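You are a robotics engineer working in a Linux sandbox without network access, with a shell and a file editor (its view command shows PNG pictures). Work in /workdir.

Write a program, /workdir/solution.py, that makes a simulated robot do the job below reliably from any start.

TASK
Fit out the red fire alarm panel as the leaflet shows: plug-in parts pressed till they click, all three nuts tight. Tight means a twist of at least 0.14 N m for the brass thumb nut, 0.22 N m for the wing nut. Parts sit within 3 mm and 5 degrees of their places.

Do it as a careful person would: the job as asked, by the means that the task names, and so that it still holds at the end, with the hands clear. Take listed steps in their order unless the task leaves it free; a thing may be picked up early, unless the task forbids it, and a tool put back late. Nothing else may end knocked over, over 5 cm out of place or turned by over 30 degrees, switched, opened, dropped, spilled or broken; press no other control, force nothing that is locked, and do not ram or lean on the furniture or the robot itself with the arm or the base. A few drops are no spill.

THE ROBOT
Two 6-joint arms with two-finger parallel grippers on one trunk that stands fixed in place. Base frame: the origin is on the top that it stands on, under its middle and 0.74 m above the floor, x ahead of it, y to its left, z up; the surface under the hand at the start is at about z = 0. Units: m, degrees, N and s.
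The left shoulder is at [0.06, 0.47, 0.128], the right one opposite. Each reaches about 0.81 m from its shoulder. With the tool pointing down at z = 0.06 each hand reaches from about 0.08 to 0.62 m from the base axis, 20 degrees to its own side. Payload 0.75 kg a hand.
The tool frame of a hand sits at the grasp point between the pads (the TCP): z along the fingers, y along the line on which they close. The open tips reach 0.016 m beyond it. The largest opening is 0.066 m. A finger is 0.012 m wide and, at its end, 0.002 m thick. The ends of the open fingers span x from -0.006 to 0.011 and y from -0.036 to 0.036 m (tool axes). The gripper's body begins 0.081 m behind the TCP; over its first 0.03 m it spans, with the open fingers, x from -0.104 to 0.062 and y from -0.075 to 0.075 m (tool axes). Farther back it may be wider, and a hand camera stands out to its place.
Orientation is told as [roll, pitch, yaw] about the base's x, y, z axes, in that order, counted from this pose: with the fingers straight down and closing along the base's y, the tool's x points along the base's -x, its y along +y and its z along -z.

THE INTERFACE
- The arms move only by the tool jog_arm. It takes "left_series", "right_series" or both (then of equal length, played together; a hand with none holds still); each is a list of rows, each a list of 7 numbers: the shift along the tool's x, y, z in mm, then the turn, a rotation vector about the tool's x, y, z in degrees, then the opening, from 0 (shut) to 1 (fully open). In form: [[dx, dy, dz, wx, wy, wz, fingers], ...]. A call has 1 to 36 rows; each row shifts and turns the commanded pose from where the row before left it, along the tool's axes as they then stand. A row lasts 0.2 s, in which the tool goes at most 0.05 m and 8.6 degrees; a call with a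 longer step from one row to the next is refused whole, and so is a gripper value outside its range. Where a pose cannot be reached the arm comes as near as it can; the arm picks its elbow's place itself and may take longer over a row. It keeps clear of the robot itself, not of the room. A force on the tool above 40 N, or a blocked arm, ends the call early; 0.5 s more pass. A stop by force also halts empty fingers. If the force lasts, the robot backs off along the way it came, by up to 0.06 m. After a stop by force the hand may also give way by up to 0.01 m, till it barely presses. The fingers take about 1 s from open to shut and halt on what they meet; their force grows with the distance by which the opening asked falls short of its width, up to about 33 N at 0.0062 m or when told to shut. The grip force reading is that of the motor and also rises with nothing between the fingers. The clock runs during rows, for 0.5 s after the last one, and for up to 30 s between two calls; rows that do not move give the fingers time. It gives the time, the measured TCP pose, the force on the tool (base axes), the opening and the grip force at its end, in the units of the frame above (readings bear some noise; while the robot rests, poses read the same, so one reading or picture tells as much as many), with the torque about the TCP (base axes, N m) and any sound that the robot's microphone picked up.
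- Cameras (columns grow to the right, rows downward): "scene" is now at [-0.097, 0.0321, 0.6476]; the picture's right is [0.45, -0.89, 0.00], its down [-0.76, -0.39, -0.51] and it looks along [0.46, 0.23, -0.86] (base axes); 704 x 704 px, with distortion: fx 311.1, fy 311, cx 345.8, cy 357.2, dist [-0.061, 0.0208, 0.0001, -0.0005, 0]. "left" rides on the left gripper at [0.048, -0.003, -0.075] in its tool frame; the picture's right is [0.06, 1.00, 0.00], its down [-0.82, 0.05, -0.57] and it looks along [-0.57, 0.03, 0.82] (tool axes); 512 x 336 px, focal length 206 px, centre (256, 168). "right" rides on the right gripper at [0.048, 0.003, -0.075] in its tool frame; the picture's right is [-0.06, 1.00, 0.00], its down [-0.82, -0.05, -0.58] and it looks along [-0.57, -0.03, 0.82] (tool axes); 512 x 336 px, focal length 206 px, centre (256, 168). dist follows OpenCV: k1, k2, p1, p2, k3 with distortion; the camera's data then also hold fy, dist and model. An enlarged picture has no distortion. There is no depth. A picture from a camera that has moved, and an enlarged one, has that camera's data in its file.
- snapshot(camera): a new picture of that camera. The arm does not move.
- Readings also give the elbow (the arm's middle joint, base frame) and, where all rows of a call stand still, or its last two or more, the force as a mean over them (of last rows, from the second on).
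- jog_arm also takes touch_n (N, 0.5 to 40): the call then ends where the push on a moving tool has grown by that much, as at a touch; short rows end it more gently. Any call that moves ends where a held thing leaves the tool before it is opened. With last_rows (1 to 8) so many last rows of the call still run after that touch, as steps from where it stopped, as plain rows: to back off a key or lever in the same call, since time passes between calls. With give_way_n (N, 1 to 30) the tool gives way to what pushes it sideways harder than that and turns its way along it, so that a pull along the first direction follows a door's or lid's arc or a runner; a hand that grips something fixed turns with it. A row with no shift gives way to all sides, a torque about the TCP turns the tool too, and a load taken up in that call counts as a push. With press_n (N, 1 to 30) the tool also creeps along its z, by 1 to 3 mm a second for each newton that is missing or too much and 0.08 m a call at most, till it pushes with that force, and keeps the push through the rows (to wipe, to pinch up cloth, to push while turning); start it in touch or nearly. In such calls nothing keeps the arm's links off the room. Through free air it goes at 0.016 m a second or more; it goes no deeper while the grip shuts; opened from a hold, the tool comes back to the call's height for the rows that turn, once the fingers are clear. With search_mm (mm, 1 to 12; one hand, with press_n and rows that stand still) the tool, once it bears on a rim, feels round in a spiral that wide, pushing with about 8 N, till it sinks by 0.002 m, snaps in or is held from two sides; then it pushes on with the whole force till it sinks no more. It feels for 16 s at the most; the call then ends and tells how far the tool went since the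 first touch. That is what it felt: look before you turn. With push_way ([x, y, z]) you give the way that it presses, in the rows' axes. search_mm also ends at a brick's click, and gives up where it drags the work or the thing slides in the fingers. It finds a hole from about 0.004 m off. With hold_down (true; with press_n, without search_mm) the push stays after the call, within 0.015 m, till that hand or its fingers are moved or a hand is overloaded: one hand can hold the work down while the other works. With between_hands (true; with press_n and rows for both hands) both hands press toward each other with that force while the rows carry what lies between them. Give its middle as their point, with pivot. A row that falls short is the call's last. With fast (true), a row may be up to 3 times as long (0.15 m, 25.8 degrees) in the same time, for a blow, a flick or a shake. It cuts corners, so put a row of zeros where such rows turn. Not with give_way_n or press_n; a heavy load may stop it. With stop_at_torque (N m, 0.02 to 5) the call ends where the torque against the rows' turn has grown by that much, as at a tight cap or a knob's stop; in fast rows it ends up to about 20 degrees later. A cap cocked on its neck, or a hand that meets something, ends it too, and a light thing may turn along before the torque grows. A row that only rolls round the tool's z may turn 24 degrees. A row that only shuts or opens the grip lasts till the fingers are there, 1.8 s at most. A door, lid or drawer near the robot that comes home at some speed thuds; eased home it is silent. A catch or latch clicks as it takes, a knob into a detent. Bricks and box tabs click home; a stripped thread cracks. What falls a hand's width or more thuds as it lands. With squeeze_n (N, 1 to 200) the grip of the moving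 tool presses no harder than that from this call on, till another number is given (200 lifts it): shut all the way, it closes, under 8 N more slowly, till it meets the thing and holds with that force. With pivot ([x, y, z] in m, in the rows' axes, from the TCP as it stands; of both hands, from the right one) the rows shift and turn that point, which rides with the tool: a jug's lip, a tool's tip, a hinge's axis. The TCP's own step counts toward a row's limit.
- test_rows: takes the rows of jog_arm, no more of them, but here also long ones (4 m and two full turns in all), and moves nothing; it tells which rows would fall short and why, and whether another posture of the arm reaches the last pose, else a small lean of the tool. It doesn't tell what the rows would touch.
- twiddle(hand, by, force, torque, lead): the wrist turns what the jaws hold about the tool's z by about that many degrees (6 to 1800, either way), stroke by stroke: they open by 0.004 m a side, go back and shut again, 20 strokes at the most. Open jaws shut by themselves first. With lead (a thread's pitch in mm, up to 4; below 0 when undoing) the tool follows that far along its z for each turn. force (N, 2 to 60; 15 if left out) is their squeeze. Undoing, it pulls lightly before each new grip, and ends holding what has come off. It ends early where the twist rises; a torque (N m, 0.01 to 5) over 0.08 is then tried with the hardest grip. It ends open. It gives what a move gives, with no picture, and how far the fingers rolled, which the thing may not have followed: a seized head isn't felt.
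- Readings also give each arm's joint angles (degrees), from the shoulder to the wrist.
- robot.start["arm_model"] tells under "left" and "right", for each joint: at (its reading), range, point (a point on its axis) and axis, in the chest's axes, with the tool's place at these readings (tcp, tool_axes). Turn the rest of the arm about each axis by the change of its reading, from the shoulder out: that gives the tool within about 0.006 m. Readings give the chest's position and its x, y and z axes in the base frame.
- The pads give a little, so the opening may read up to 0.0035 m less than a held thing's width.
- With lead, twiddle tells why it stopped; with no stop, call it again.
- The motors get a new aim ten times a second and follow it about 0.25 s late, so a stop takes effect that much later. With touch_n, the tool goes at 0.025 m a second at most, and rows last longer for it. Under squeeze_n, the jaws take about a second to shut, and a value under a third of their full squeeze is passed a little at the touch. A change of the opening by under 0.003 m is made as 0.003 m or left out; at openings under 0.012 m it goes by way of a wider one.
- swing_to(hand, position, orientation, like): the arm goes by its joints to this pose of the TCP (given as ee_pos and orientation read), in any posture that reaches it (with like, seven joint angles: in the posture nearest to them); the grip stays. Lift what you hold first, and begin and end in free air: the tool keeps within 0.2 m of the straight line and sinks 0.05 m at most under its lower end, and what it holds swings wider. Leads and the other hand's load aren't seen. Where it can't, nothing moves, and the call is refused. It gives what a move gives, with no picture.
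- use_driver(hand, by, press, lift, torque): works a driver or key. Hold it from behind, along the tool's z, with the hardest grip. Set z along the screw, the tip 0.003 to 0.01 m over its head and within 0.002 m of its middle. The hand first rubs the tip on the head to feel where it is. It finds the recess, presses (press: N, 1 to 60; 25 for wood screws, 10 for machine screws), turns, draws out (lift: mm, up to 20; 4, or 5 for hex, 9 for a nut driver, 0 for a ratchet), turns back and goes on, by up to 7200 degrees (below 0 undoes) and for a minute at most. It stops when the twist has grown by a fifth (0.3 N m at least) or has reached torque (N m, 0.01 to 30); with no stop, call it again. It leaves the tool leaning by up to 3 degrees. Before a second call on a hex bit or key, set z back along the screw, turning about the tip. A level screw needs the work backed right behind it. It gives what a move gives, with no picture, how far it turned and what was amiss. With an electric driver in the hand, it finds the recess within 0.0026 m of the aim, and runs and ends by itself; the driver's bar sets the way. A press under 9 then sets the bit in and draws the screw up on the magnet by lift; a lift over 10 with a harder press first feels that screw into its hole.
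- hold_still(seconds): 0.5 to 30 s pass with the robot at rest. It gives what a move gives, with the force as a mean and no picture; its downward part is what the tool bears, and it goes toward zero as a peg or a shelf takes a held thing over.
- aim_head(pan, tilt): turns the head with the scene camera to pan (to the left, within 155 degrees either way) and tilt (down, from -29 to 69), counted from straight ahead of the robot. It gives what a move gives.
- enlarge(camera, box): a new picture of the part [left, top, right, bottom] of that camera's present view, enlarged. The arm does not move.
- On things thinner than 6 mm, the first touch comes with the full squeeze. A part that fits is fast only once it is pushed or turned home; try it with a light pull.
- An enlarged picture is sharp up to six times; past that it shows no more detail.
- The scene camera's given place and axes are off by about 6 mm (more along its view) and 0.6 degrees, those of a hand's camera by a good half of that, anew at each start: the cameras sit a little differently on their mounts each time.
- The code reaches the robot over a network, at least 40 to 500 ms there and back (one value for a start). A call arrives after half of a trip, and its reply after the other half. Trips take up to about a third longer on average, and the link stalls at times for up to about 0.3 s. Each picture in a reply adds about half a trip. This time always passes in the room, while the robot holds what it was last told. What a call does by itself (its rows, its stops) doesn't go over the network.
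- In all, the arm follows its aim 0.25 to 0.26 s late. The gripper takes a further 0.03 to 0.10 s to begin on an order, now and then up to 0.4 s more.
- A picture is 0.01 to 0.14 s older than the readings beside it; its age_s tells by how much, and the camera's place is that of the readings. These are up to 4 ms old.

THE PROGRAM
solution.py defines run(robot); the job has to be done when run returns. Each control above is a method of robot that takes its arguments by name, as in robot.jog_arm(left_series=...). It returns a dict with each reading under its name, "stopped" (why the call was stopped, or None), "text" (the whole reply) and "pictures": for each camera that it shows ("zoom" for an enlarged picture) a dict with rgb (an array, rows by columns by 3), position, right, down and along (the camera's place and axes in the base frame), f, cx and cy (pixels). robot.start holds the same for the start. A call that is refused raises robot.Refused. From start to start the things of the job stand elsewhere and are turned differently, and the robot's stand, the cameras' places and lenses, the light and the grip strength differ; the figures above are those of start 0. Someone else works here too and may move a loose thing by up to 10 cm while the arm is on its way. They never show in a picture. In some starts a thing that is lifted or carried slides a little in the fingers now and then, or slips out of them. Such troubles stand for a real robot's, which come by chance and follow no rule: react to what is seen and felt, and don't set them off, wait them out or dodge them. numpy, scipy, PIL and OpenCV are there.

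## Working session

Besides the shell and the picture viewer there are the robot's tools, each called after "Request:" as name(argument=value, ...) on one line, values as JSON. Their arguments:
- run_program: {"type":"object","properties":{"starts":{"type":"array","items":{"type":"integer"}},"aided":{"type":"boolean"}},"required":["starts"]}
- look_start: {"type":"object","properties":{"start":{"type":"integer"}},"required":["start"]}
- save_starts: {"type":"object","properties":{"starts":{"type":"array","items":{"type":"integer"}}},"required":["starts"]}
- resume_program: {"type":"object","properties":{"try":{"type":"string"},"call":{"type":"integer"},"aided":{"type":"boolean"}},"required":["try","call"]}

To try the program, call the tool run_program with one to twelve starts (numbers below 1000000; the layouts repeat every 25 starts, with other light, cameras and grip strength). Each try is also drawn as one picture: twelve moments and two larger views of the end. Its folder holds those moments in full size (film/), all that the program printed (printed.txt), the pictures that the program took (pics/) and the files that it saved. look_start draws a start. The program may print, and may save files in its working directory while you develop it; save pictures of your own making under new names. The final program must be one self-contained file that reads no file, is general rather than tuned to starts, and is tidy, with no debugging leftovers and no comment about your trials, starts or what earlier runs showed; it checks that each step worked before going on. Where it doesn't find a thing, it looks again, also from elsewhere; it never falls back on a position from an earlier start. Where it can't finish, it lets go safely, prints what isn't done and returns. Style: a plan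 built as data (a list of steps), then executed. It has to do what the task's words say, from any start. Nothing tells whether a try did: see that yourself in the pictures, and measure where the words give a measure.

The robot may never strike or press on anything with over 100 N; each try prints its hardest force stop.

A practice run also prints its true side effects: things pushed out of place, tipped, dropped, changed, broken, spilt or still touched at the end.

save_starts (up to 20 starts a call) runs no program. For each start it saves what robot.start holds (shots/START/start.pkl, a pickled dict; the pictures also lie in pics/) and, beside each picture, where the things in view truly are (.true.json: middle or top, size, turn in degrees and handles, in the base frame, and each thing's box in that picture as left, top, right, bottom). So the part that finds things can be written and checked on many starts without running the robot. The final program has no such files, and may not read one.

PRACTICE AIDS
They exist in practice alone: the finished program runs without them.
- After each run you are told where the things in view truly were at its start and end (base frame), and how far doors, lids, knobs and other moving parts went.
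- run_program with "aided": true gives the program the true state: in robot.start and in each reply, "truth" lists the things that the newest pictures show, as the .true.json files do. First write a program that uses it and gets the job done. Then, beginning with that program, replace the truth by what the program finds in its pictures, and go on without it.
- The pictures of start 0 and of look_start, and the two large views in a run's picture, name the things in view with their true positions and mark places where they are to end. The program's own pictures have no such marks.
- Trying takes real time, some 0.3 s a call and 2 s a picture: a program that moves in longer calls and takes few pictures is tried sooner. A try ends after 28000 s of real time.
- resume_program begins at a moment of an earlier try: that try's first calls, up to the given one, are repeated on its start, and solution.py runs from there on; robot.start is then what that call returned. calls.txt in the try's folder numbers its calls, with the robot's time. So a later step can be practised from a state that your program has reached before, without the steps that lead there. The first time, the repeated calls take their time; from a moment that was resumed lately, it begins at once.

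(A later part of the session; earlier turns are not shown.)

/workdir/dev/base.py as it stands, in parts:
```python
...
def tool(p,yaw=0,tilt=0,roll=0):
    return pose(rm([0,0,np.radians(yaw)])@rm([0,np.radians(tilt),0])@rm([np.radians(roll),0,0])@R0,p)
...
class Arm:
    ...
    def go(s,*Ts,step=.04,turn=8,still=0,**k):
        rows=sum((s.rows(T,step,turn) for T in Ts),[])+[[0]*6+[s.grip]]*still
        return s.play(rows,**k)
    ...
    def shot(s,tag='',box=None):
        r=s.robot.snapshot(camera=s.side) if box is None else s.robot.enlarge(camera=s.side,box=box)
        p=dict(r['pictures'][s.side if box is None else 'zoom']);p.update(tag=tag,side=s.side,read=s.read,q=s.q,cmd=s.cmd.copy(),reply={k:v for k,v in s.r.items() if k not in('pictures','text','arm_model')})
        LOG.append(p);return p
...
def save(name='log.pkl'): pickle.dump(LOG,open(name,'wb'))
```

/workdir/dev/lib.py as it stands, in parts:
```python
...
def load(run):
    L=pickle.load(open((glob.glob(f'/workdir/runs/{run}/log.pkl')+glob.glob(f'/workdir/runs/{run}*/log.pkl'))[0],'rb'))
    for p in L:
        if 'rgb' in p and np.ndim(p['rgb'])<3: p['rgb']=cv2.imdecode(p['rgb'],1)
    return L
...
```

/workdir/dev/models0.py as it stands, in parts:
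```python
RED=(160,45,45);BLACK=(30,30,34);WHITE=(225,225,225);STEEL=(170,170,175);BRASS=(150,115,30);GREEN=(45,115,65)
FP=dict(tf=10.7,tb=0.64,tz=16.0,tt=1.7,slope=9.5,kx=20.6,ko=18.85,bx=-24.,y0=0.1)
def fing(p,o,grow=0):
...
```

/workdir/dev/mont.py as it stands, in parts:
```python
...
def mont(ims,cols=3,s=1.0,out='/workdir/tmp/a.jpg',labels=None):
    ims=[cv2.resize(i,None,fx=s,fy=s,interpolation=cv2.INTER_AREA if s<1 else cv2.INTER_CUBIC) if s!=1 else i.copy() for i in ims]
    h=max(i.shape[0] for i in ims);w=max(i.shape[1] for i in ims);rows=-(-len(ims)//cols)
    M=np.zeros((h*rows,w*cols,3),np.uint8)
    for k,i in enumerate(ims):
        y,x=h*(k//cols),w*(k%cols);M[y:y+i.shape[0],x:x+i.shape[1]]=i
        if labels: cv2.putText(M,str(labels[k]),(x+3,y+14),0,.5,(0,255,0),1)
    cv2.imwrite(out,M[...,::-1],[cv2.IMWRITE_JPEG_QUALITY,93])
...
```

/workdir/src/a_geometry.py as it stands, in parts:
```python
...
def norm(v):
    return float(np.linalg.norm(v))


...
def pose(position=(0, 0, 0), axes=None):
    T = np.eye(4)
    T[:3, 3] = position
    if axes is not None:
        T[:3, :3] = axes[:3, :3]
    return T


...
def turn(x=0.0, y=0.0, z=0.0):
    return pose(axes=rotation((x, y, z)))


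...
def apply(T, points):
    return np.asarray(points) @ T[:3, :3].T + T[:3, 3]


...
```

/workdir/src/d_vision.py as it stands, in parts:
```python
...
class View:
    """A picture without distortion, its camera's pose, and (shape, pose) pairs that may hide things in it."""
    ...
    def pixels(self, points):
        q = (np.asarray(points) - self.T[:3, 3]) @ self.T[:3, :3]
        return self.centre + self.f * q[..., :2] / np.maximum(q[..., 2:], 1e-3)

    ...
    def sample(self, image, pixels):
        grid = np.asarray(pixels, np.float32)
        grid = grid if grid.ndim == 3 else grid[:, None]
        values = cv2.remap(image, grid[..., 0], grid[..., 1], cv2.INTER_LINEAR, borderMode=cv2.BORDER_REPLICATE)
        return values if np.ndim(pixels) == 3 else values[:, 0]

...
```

View /workdir/tmp/a.jpg

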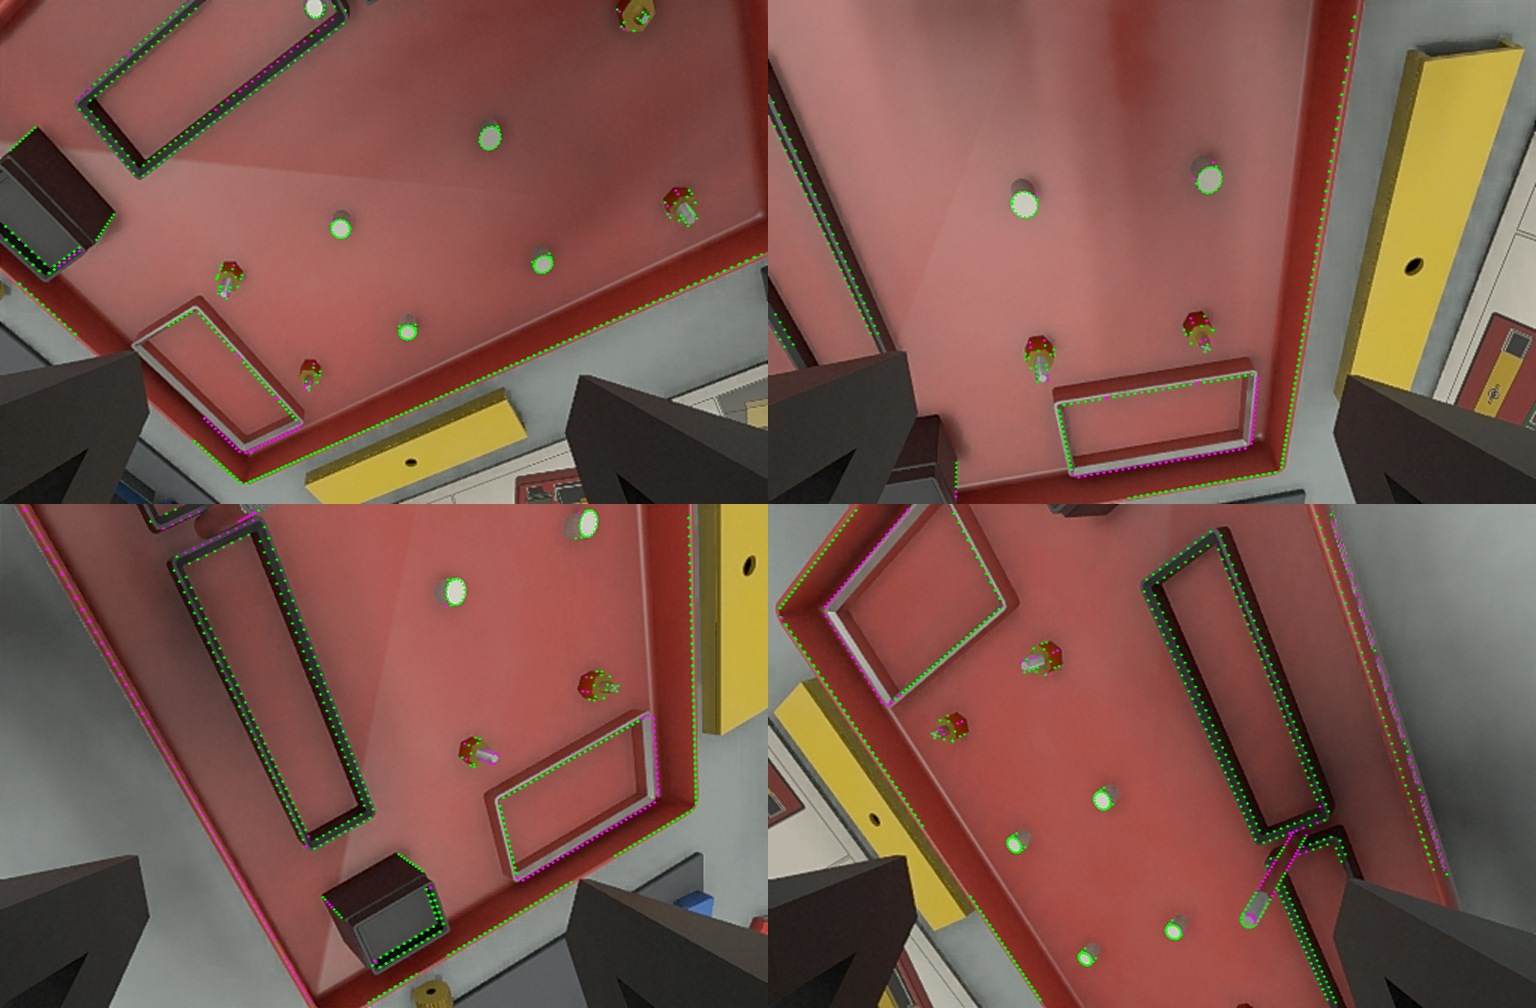

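```bash
cd /workdir
sed -i 's/FP=dict(tf=10.7,tb=0.64,tz=16.0,tt=1.7,slope=9.5,kx=20.6,ko=18.85,bx=-24.,y0=0.1)/FP=dict(tf=9.1,tb=-1.,tz=16.0,tt=1.7,slope=9.5,kx=19.,ko=18.85,bx=-25.6,y0=0.1)/' dev/models0.py
cat > dev/e4.py <<'EOF'
def run(robot):
    L=Arm(robot,'left');R=Arm(robot,'right')
    tr={t['name']:t for t in robot.start['truth']}
    for A,s in ((L,1),(R,-1)): A.go(pose(A.cmd[:3,:3],[*A.cmd[:2,3],max(.25,A.cmd[2,3])]),tool([.24,.5*s,.30]))
    def look(A,tag,P,yaw,tilt,d,boxes=([171,70,341,182],)):
        T=tool([0,0,0],yaw,tilt);ray=np.array([-.048,0,.075+.035]);ray/=np.linalg.norm(ray)
        T[:3,3]=np.array(P)-T[:3,:3]@(np.array([.048,0,-.075])+ray*d)+[0,0,.006]
        A.go(pose(A.cmd[:3,:3],[*A.cmd[:2,3],max(.13,A.cmd[2,3])]),pose(T[:3,:3],[*T[:2,3],max(.13,T[2,3])]),T,still=4);A.shot(tag)
        for b in boxes: A.shot(tag,b)
    mid=([171,70,341,182],)
    B=np.array(tr['main circuit board']['centre']);by=tr['main circuit board']['yaw']
    ex=np.array([np.cos(np.radians(by)),np.sin(np.radians(by)),0])
    for k,yaw in ((-.06,-20),(.06,-20),(0,-120),(-.05,-160),(.05,-110),(0,60)):
        look(L,'board',B+k*ex+[0,0,.0],yaw,0,.175,([130,0,300,112],[212,0,382,112],[171,80,341,192]))
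    for n,yaws in (('power supply',(-90,-10)),('standby battery',(-90,-10)),('yellow battery strap',(-10,-70))):
        P=np.array(tr[n]['centre']);P[2]*=2
        for yaw in yaws: look(L,n,P,yaw,0,.19,([128,20,384,188],))
    look(L,'frames',[.29,.04,.02],-60,0,.21,([128,20,384,188],))
    L.go(pose(L.cmd[:3,:3],[*L.cmd[:2,3],.25]),tool([.24,.5,.30]))
    for n,P,d in (('display',[.612,-.29,.02],.17),('wing',[.305,-.42,.01],.145),('buzzer',[.29,-.24,.014],.145),('nut',[.13,-.103,.006],.145),('yellow',[.136,-.312,.007],.145),('fuse',[.175,-.098,.005],.145),('relay',[.467,-.473,.008],.145),('card',[.42,-.237,.03],.16),('tower',[.29,-.133,.035],.17)):
        for yaw in ((20,100,-60) if n!='display' else (20,-60,-120)): look(R,n,P,yaw,-8,d,mid if n not in('display',) else ([150,50,362,189],))
    save()
EOF
cat dev/base.py dev/e4.py > solution.py
```

```text
(no output)
```

Request:
run_program(starts=[6], aided=true)

```text
start 6: the program ran to its end; ended at 95 s after 135 calls; force stops 0; side effects: none; picture: runs/008_start6/film.png
truly, at the start (base frame, m): red panel case middle [0.35, -0.02, 0.042], turned -90.0 degrees; main circuit board middle [0.223, 0.291, 0.029], turned -118.0 degrees; standby battery middle [0.405, 0.402, 0.031], turned -25.0 degrees; standby battery middle [0.583, 0.345, 0.031], turned 25.0 degrees; power supply middle [0.391, 0.223, 0.023], turned 102.0 degrees; yellow battery strap middle [0.548, 0.249, 0.006], turned 173.0 degrees; orange terminal plug middle [0.421, -0.388, 0.013], turned 114.0 degrees; blue terminal plug middle [0.428, -0.321, 0.013], turned -41.0 degrees; yellow terminal plug middle [0.136, -0.312, 0.007], turned 44.0 degrees; white terminal plug middle [0.641, -0.395, 0.007], turned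 158.0 degrees; blue zone card middle [0.42, -0.237, 0.026], turned -90.0 degrees; blue zone card middle [0.42, -0.289, 0.026], turned -90.0 degrees; grey relay middle [0.182, 0.053, 0.008], turned 57.0 degrees; grey relay middle [0.467, -0.473, 0.008], turned -135.0 degrees; red fuse carrier middle [0.437, -0.203, 0.009], turned -177.0 degrees; red fuse carrier middle [0.175, -0.098, 0.005], turned 110.0 degrees
truly, at the end (base frame, m): red panel case middle [0.35, -0.02, 0.042], turned -90.0 degrees; main circuit board middle [0.223, 0.291, 0.029], turned -118.0 degrees; standby battery middle [0.405, 0.402, 0.031], turned -25.0 degrees; standby battery middle [0.583, 0.345, 0.031], turned 25.0 degrees; power supply middle [0.391, 0.223, 0.023], turned 102.0 degrees; yellow battery strap middle [0.548, 0.249, 0.006], turned 173.0 degrees; orange terminal plug middle [0.421, -0.388, 0.013], turned 114.0 degrees; blue terminal plug middle [0.428, -0.321, 0.013], turned -41.0 degrees; yellow terminal plug middle [0.136, -0.312, 0.007], turned 44.0 degrees; white terminal plug middle [0.641, -0.395, 0.007], turned 158.0 degrees; blue zone card middle [0.42, -0.237, 0.026], turned -90.0 degrees; blue zone card middle [0.42, -0.289, 0.026], turned -90.0 degrees; grey relay middle [0.182, 0.053, 0.008], turned 57.0 degrees; grey relay middle [0.467, -0.473, 0.008], turned -135.0 degrees; red fuse carrier middle [0.437, -0.203, 0.009], turned -177.0 degrees; red fuse carrier middle [0.175, -0.098, 0.005], turned 110.0 degrees
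```

```bash
cd /workdir && python3 - <<'EOF'
exec(open('/workdir/dev/lib.py').read())
L=load('008')
i=[k for k,p in enumerate(L) if p['side']=='right' and p['f']>210]
mont([(255*(L[k]['rgb']/255)**.7).astype('u1') for k in i],6,.62,labels=[f"{k} {L[k]['tag']}" for k in i])
EOF
```

```text
(no output)
```

View /workdir/tmp/a.jpg

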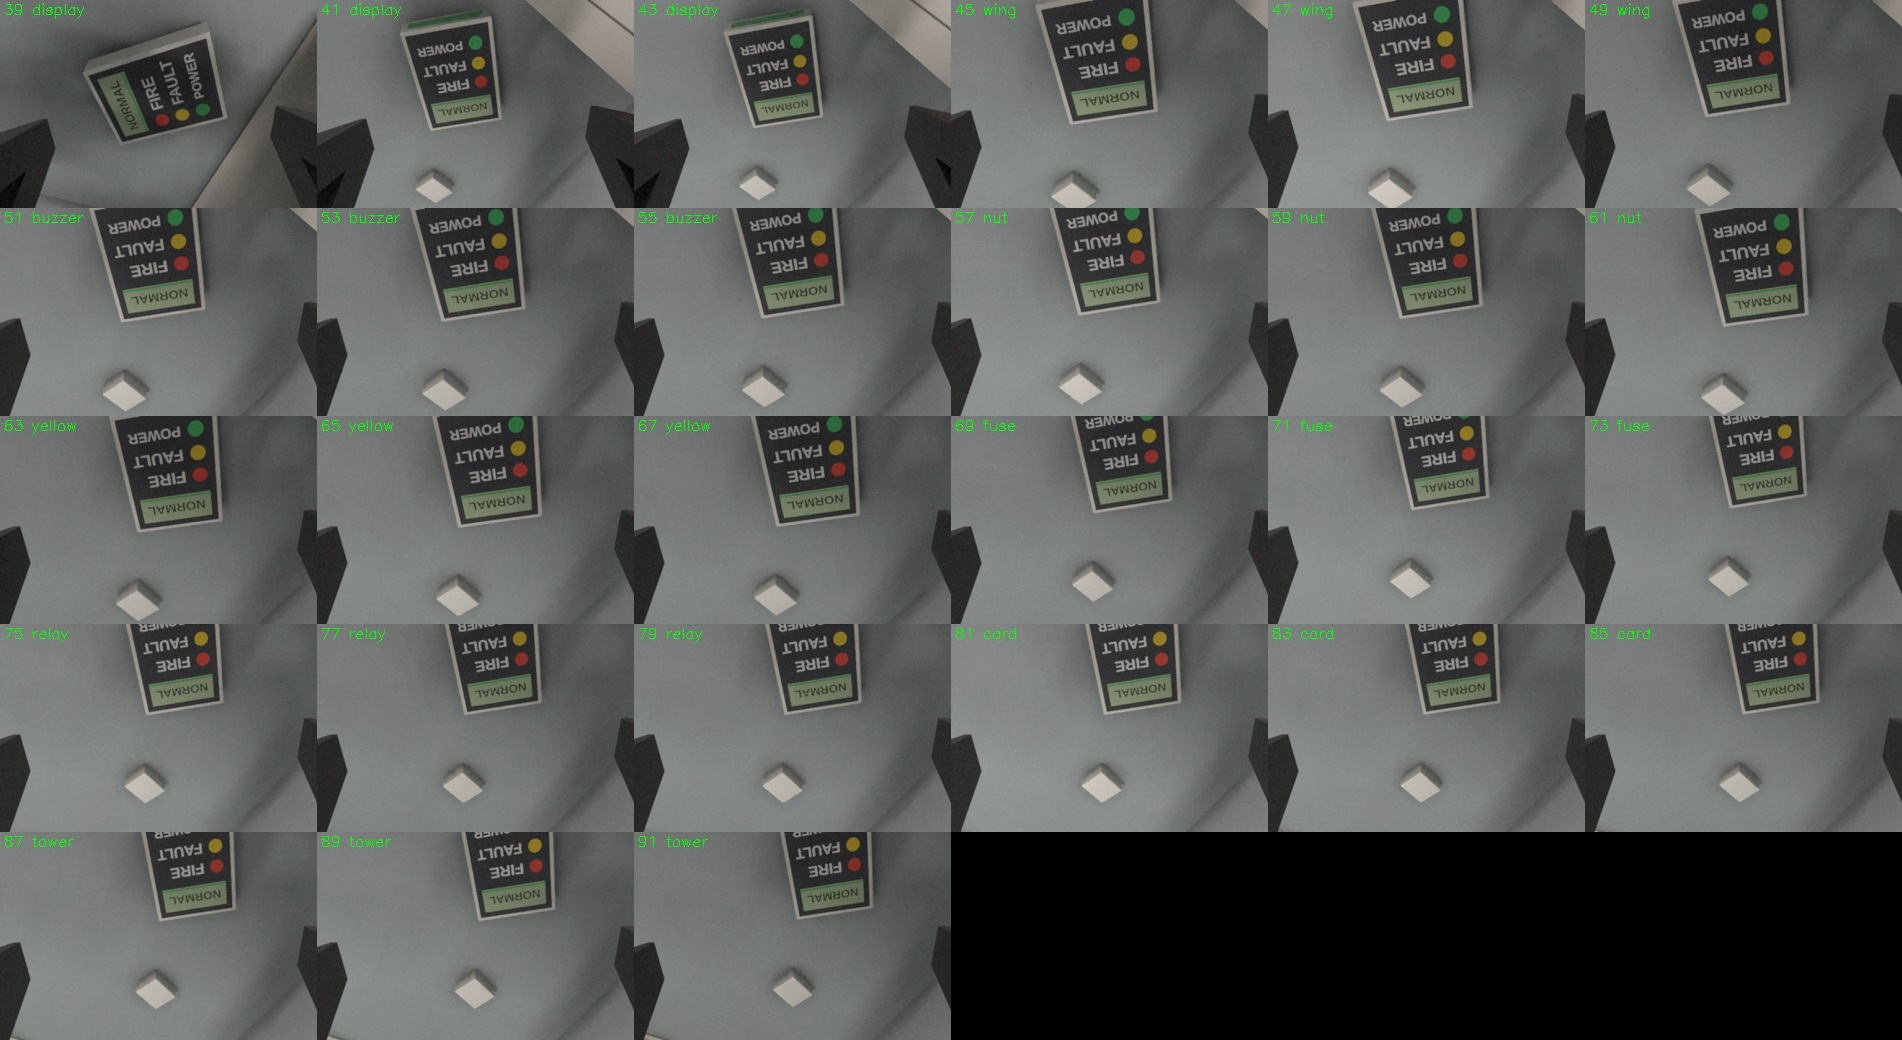

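```bash
cd /workdir && python3 - <<'EOF'
exec(open('/workdir/dev/lib.py').read())
L=load('008')
for k in (38,40,42,44):
    r=L[k]['reply'];print(k,L[k]['cmd'][:3,3],{a:b for a,b in r.items() if not a.startswith(('left','chest','head','truth','right_f','right_g','right_el'))})
mont([(255*(L[k]['rgb']/255)**.7).astype('u1') for k in (2,7,11,14,25,29,33,37)],3,1,labels=(2,7,11,14,25,29,33,37))
EOF
```

```text
38 [ 0.583 -0.301  0.103] {'stopped': None, 'clock': 65.5, 'right_ee_pos': [0.5832, -0.301, 0.1067], 'right_orientation': [0.5, -8.2, 19.8], 'right_mean force': [1.72, 0.46, 4.46], 'right_opening': 0.066, 'right_joint angles': [17.6, 35.7, 0.0, 60.6, 0.9, 75.6, -2.4], "right joints allow a turn about the tool's z of": [170.0, -170.0]}
40 [ 0.596 -0.263  0.103] {'stopped': None, 'clock': 69.5, 'right_ee_pos': [0.5987, -0.2631, 0.1296], 'right_orientation': [2.7, -7.9, -60.3], 'right_mean force': [9.12, 4.34, 24.18], 'right_opening': 0.0648, 'right_joint angles': [23.6, 50.4, 0.0, 29.3, -7.6, 96.8, 82.6], "right joints allow a turn about the tool's z of": [90.0, -250.0]}
42 [ 0.628 -0.263  0.103] {'stopped': None, 'clock': 70.7, 'right_ee_pos': [0.5984, -0.2629, 0.1342], 'right_orientation': [1.1, -7.6, -60.8], 'right_opening': 0.066, 'right_joint angles': [23.6, 57.2, 0.0, 15.0, -7.7, 105.9, 82.0], 'right hand out of reach, approached as far as the arm can': 'row 2 (row 2: the arm is stretched; short by 0.004 m and 7.0 degrees)', "right joints allow a turn about the tool's z of": [90.0, -250.0]}
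44 [ 0.288 -0.426  0.072] {'stopped': None, 'clock': 71.7, 'right_ee_pos': [0.5958, -0.2641, 0.1326], 'right_orientation': [0.1, -7.5, -60.7], 'right_opening': 0.066, 'right_joint angles': [23.6, 57.1, 0.0, 15.4, -7.7, 106.4, 82.0], 'right hand out of reach, approached as far as the arm can': 'row 1 (row 1: the arm is stretched; short by 0.023 m and 0.0 degrees)', "right joints allow a turn about the tool's z of": [90.0, -250.0]}
```

View /workdir/tmp/a.jpg

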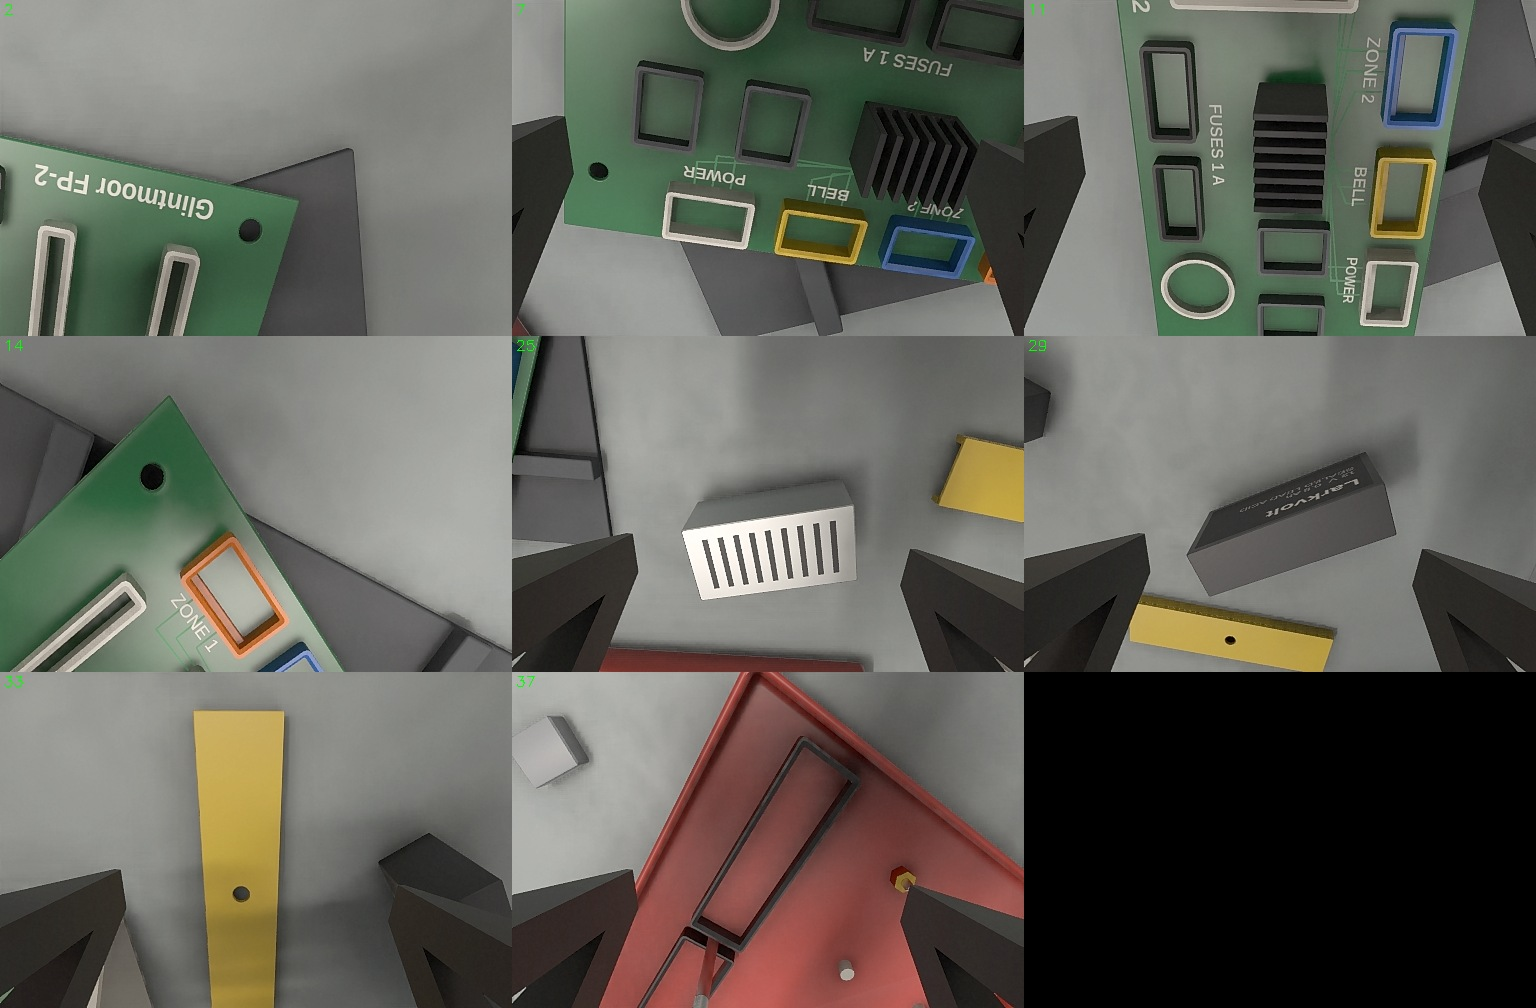

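```bash
cd /workdir
cat > tmp/t.py <<'EOF'
exec(open('/workdir/dev/lib.py').read())
L=load('007_start10');p=[p for p in L if p['tag']=='main circuit board'][0];v=View(p)
T=pose((.275,.333,.015))@turn(z=-92*DEG)
ims=[]
for z in (.002,.010):
    X,Y=np.meshgrid(np.arange(-120,120,.25),np.arange(65,-65,-.25))
    im=v.sample(v.rgb,v.pixels(apply(T,np.stack([X/1000,Y/1000,0*X+z],-1))));im=(255*(im/255)**.7).astype('u1')
    ims.append(im)
mont(ims,1)
EOF
python3 tmp/t.py
```

```text
(no output)
```

View /workdir/tmp/a.jpg

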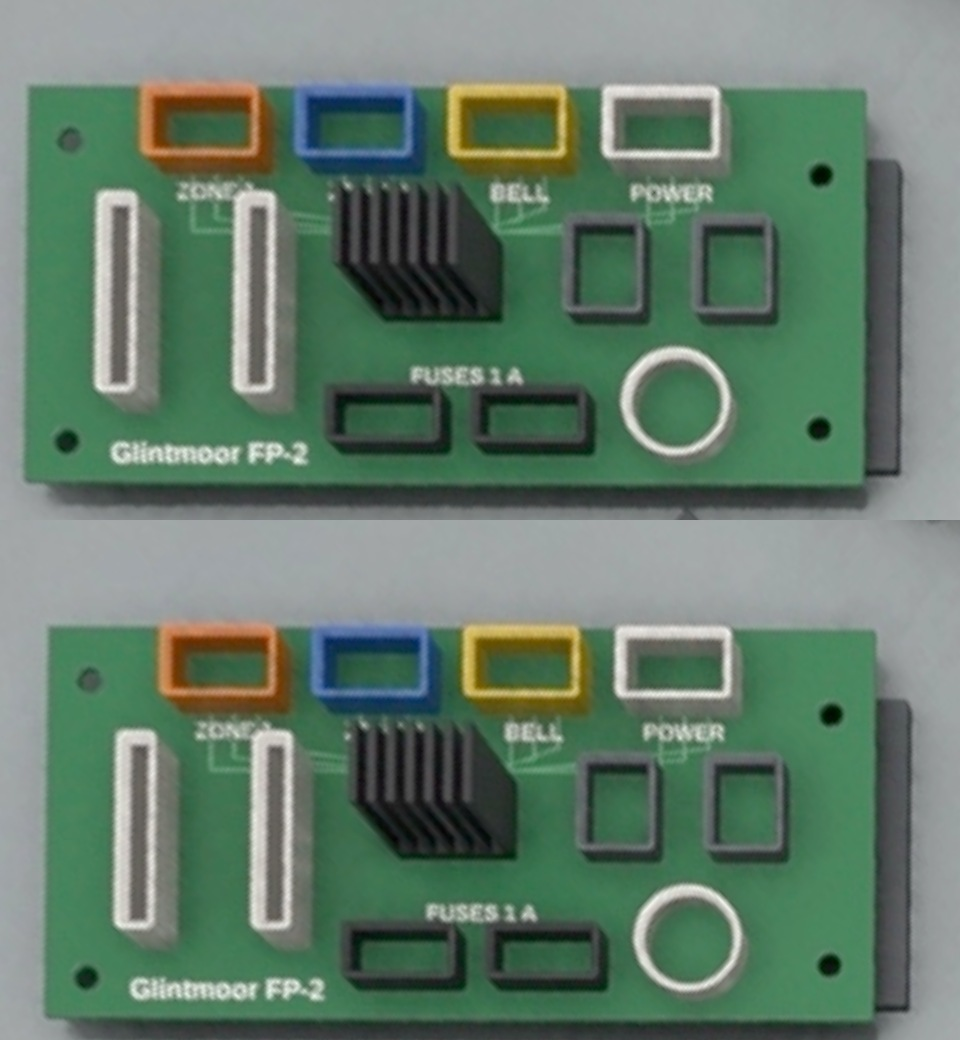

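```bash
cd /workdir; ls; ls src dev runs tmp; wc -l src/*.py dev/*.py
```

```text
dev
pics
runs
shots
solution.py
src
start0
tmp
dev:
base.py
e1.py
e2.py
e3.py
e4.py
fit0.py
lib.py
models0.py
mont.py

runs:
002_start0
003_start4
004_start4
005_start4
006_start5
006_start6
007_start0
007_start1
007_start10
007_start11
007_start2
007_start3
007_start4
007_start5
007_start6
007_start7
007_start8
007_start9
008_start6

src:
a_geometry.py
b_solids.py
d_vision.py

tmp:
a.jpg
a.png
b.jpg
case.pkl
fing.py
t.py
   85 src/a_geometry.py
   91 src/b_solids.py
  246 src/d_vision.py
   59 dev/base.py
   21 dev/e1.py
   39 dev/e2.py
   22 dev/e3.py
   22 dev/e4.py
   17 dev/fit0.py
   60 dev/lib.py
   45 dev/models0.py
   20 dev/mont.py
  727 total
```

```bash
cd /workdir; cat src/a_geometry.py src/b_solids.py
```

```text
import itertools
import math

import cv2
import numpy as np
from scipy.spatial.transform import Rotation

cv2.setNumThreads(1)

# ---------------------------------------------------------------------------
# Geometry. Poses are 4 x 4 matrices, lengths metres, angles radians.
# ---------------------------------------------------------------------------

MM = 0.001
DEG = math.pi / 180
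UP = np.array([0.0, 0.0, 1.0])
TOOL_DOWN = np.diag([-1.0, 1.0, -1.0])


def unit(v):
    v = np.asarray(v, float)
    return v / (np.linalg.norm(v, axis=-1, keepdims=True) + 1e-12)


def norm(v):
    return float(np.linalg.norm(v))


def rotation(vector):
    return cv2.Rodrigues(np.asarray(vector, float))[0]


def rotation_vector(matrix):
    return Rotation.from_matrix(matrix[:3, :3]).as_rotvec()


def pose(position=(0, 0, 0), axes=None):
    T = np.eye(4)
    T[:3, 3] = position
    if axes is not None:
        T[:3, :3] = axes[:3, :3]
    return T


def shift(x=0.0, y=0.0, z=0.0):
    return pose((x, y, z))


def turn(x=0.0, y=0.0, z=0.0):
    return pose(axes=rotation((x, y, z)))


def inverse(T):
    return pose(-T[:3, :3].T @ T[:3, 3], T[:3, :3].T)


def apply(T, points):
    return np.asarray(points) @ T[:3, :3].T + T[:3, 3]


def nudged(T, step, about=None):
    """T shifted by step[:3] and turned by step[3:] about a point, all in base axes."""
    about = T[:3, 3] if about is None else about
    R = rotation(step[3:])
    return pose(about + R @ (T[:3, 3] - about) + step[:3], R @ T[:3, :3])


def difference(A, B):
    """The step that takes pose B to pose A."""
    return np.r_[A[:3, 3] - B[:3, 3], rotation_vector(A[:3, :3] @ B[:3, :3].T)]


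def heading(T):
    return math.atan2(T[1, 0], T[0, 0])


def lean(T):
    """The angle between a pose's z and the vertical."""
    return math.acos(np.clip(T[2, 2], -1, 1))


def skew(v):
    return np.array([[0, -v[2], v[1]], [v[2], 0, -v[0]], [-v[1], v[0], 0]])


# ---------------------------------------------------------------------------
# Shapes: every thing is a set of convex solids, written down in millimetres.
# ---------------------------------------------------------------------------

MOST_FACES = 26


class Solid:
    """The convex body between two polygons with matching corners."""

    def __init__(self, first, second, colour, bevel=0.0, rims=(True, True), sides=True):
        a, b = np.array(first, float) * MM, np.array(second, float) * MM
        self.corners = np.vstack([a, b])
        self.colour, self.bevel = colour, bevel * MM
        a2, b2 = np.roll(a, -1, 0), np.roll(b, -1, 0)
        normals = unit(np.vstack([np.cross(b2 - a, b - a2), np.cross(a, a2).sum(0), np.cross(b, b2).sum(0)]))
        middles = np.vstack([(a + a2 + b + b2) / 4, a.mean(0), b.mean(0)])
        normals *= np.sign(((middles - self.corners.mean(0)) * normals).sum(1))[:, None]
        self.planes = np.c_[normals, -(normals * middles).sum(1)]
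        self.edges = []
        for i in range(len(a)):
            if rims[0]:
                self.edges.append((a[i], a2[i], normals[i], normals[-2]))
            if rims[1]:
                self.edges.append((b[i], b2[i], normals[i], normals[-1]))
            if sides is True or (sides and i in sides):
                self.edges.append((a[i], b[i], normals[i], normals[(i - 1) % len(a)]))


def oblong(x, y, length, width, z):
    return [(x + i * length / 2, y + j * width / 2, z) for i, j in ((-1, -1), (1, -1), (1, 1), (-1, 1))]


def circle(x, y, diameter, z, corners=24, start=0.0):
    angles = start + np.arange(corners) * 2 * math.pi / corners
    return [(x + diameter / 2 * math.cos(a), y + diameter / 2 * math.sin(a), z) for a in angles]


def box(x, y, length, width, low, high, colour, bevel=0.0, **edges):
    return [Solid(oblong(x, y, length, width, low), oblong(x, y, length, width, high), colour, bevel, **edges)]


def rod(x, y, diameter, low, high, colour, tip=None, corners=24, start=0.0, bevel=0.0, **edges):
    return [Solid(circle(x, y, diameter, low, corners, start), circle(x, y, tip or diameter, high, corners, start),
                  colour, bevel, **edges)]


def walls(outline, profile, colour, bevel=0.0, sides=True):
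    """A closed wall: outline(inset, z) gives its corners, profile its cross-section as (inset, z)."""
    rings = np.array([outline(inset, z) for inset, z in profile])
    return [Solid(rings[:, i - 1], rings[:, i], colour, bevel, (False, False), sides) for i in range(rings.shape[1])]


def rim_profile(low, high, wall, lead, drop):
    return [(0, low), (0, high), (wall - lead, high), (wall, high - drop), (wall, low)]


def socket(x, y, length, width, low, high, wall, lead, drop, colour):
    """An oblong collar round an opening of the given size, with a lead-in."""
    return walls(lambda inset, z: oblong(x, y, length + 2 * (wall - inset), width + 2 * (wall - inset), z),
                 rim_profile(low, high, wall, lead, drop), colour)


class Shape:
    """Solids, with points along their edges for matching against pictures."""

    def __init__(self, solids, spacing=2.0):
        self.solids = solids
        self.planes = np.tile([0.0, 0.0, 0.0, -1.0], (len(solids), MOST_FACES, 1))
        for i, solid in enumerate(solids):
            self.planes[i, :len(solid.planes)] = solid.planes
        self.colours = np.array([s.colour for s in solids], float)
        self.low = np.array([s.corners.min(0) for s in solids])
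        self.high = np.array([s.corners.max(0) for s in solids])
        picks = np.array(list(itertools.product((0, 1), repeat=3)))
        self.boxes = np.where(picks[None], self.high[:, None], self.low[:, None])
        self.size = self.high.max(0) - self.low.min(0)
        self.middle = (self.high.max(0) + self.low.min(0)) / 2
        rows = []
        for i, solid in enumerate(solids):
            for p, q, a, b in solid.edges:
                length = norm(q - p)
                trim = min(0.25, 1.2 * MM / length)
                count = max(1, int(length * (1 - 2 * trim) / (spacing * MM) + 0.37))
                for t in trim + (1 - 2 * trim) * (np.arange(count) + 0.5) / count:
                    rows.append([*(p + t * (q - p)), *((q - p) / length), *a, *b, solid.bevel, i])
        rows = np.array(rows).reshape(-1, 14)
        self.points, self.along, self.face_a, self.face_b = (rows[:, i:i + 3] for i in (0, 3, 6, 9))
        self.bevel, self.owner = rows[:, 12], rows[:, 13].astype(int)
```

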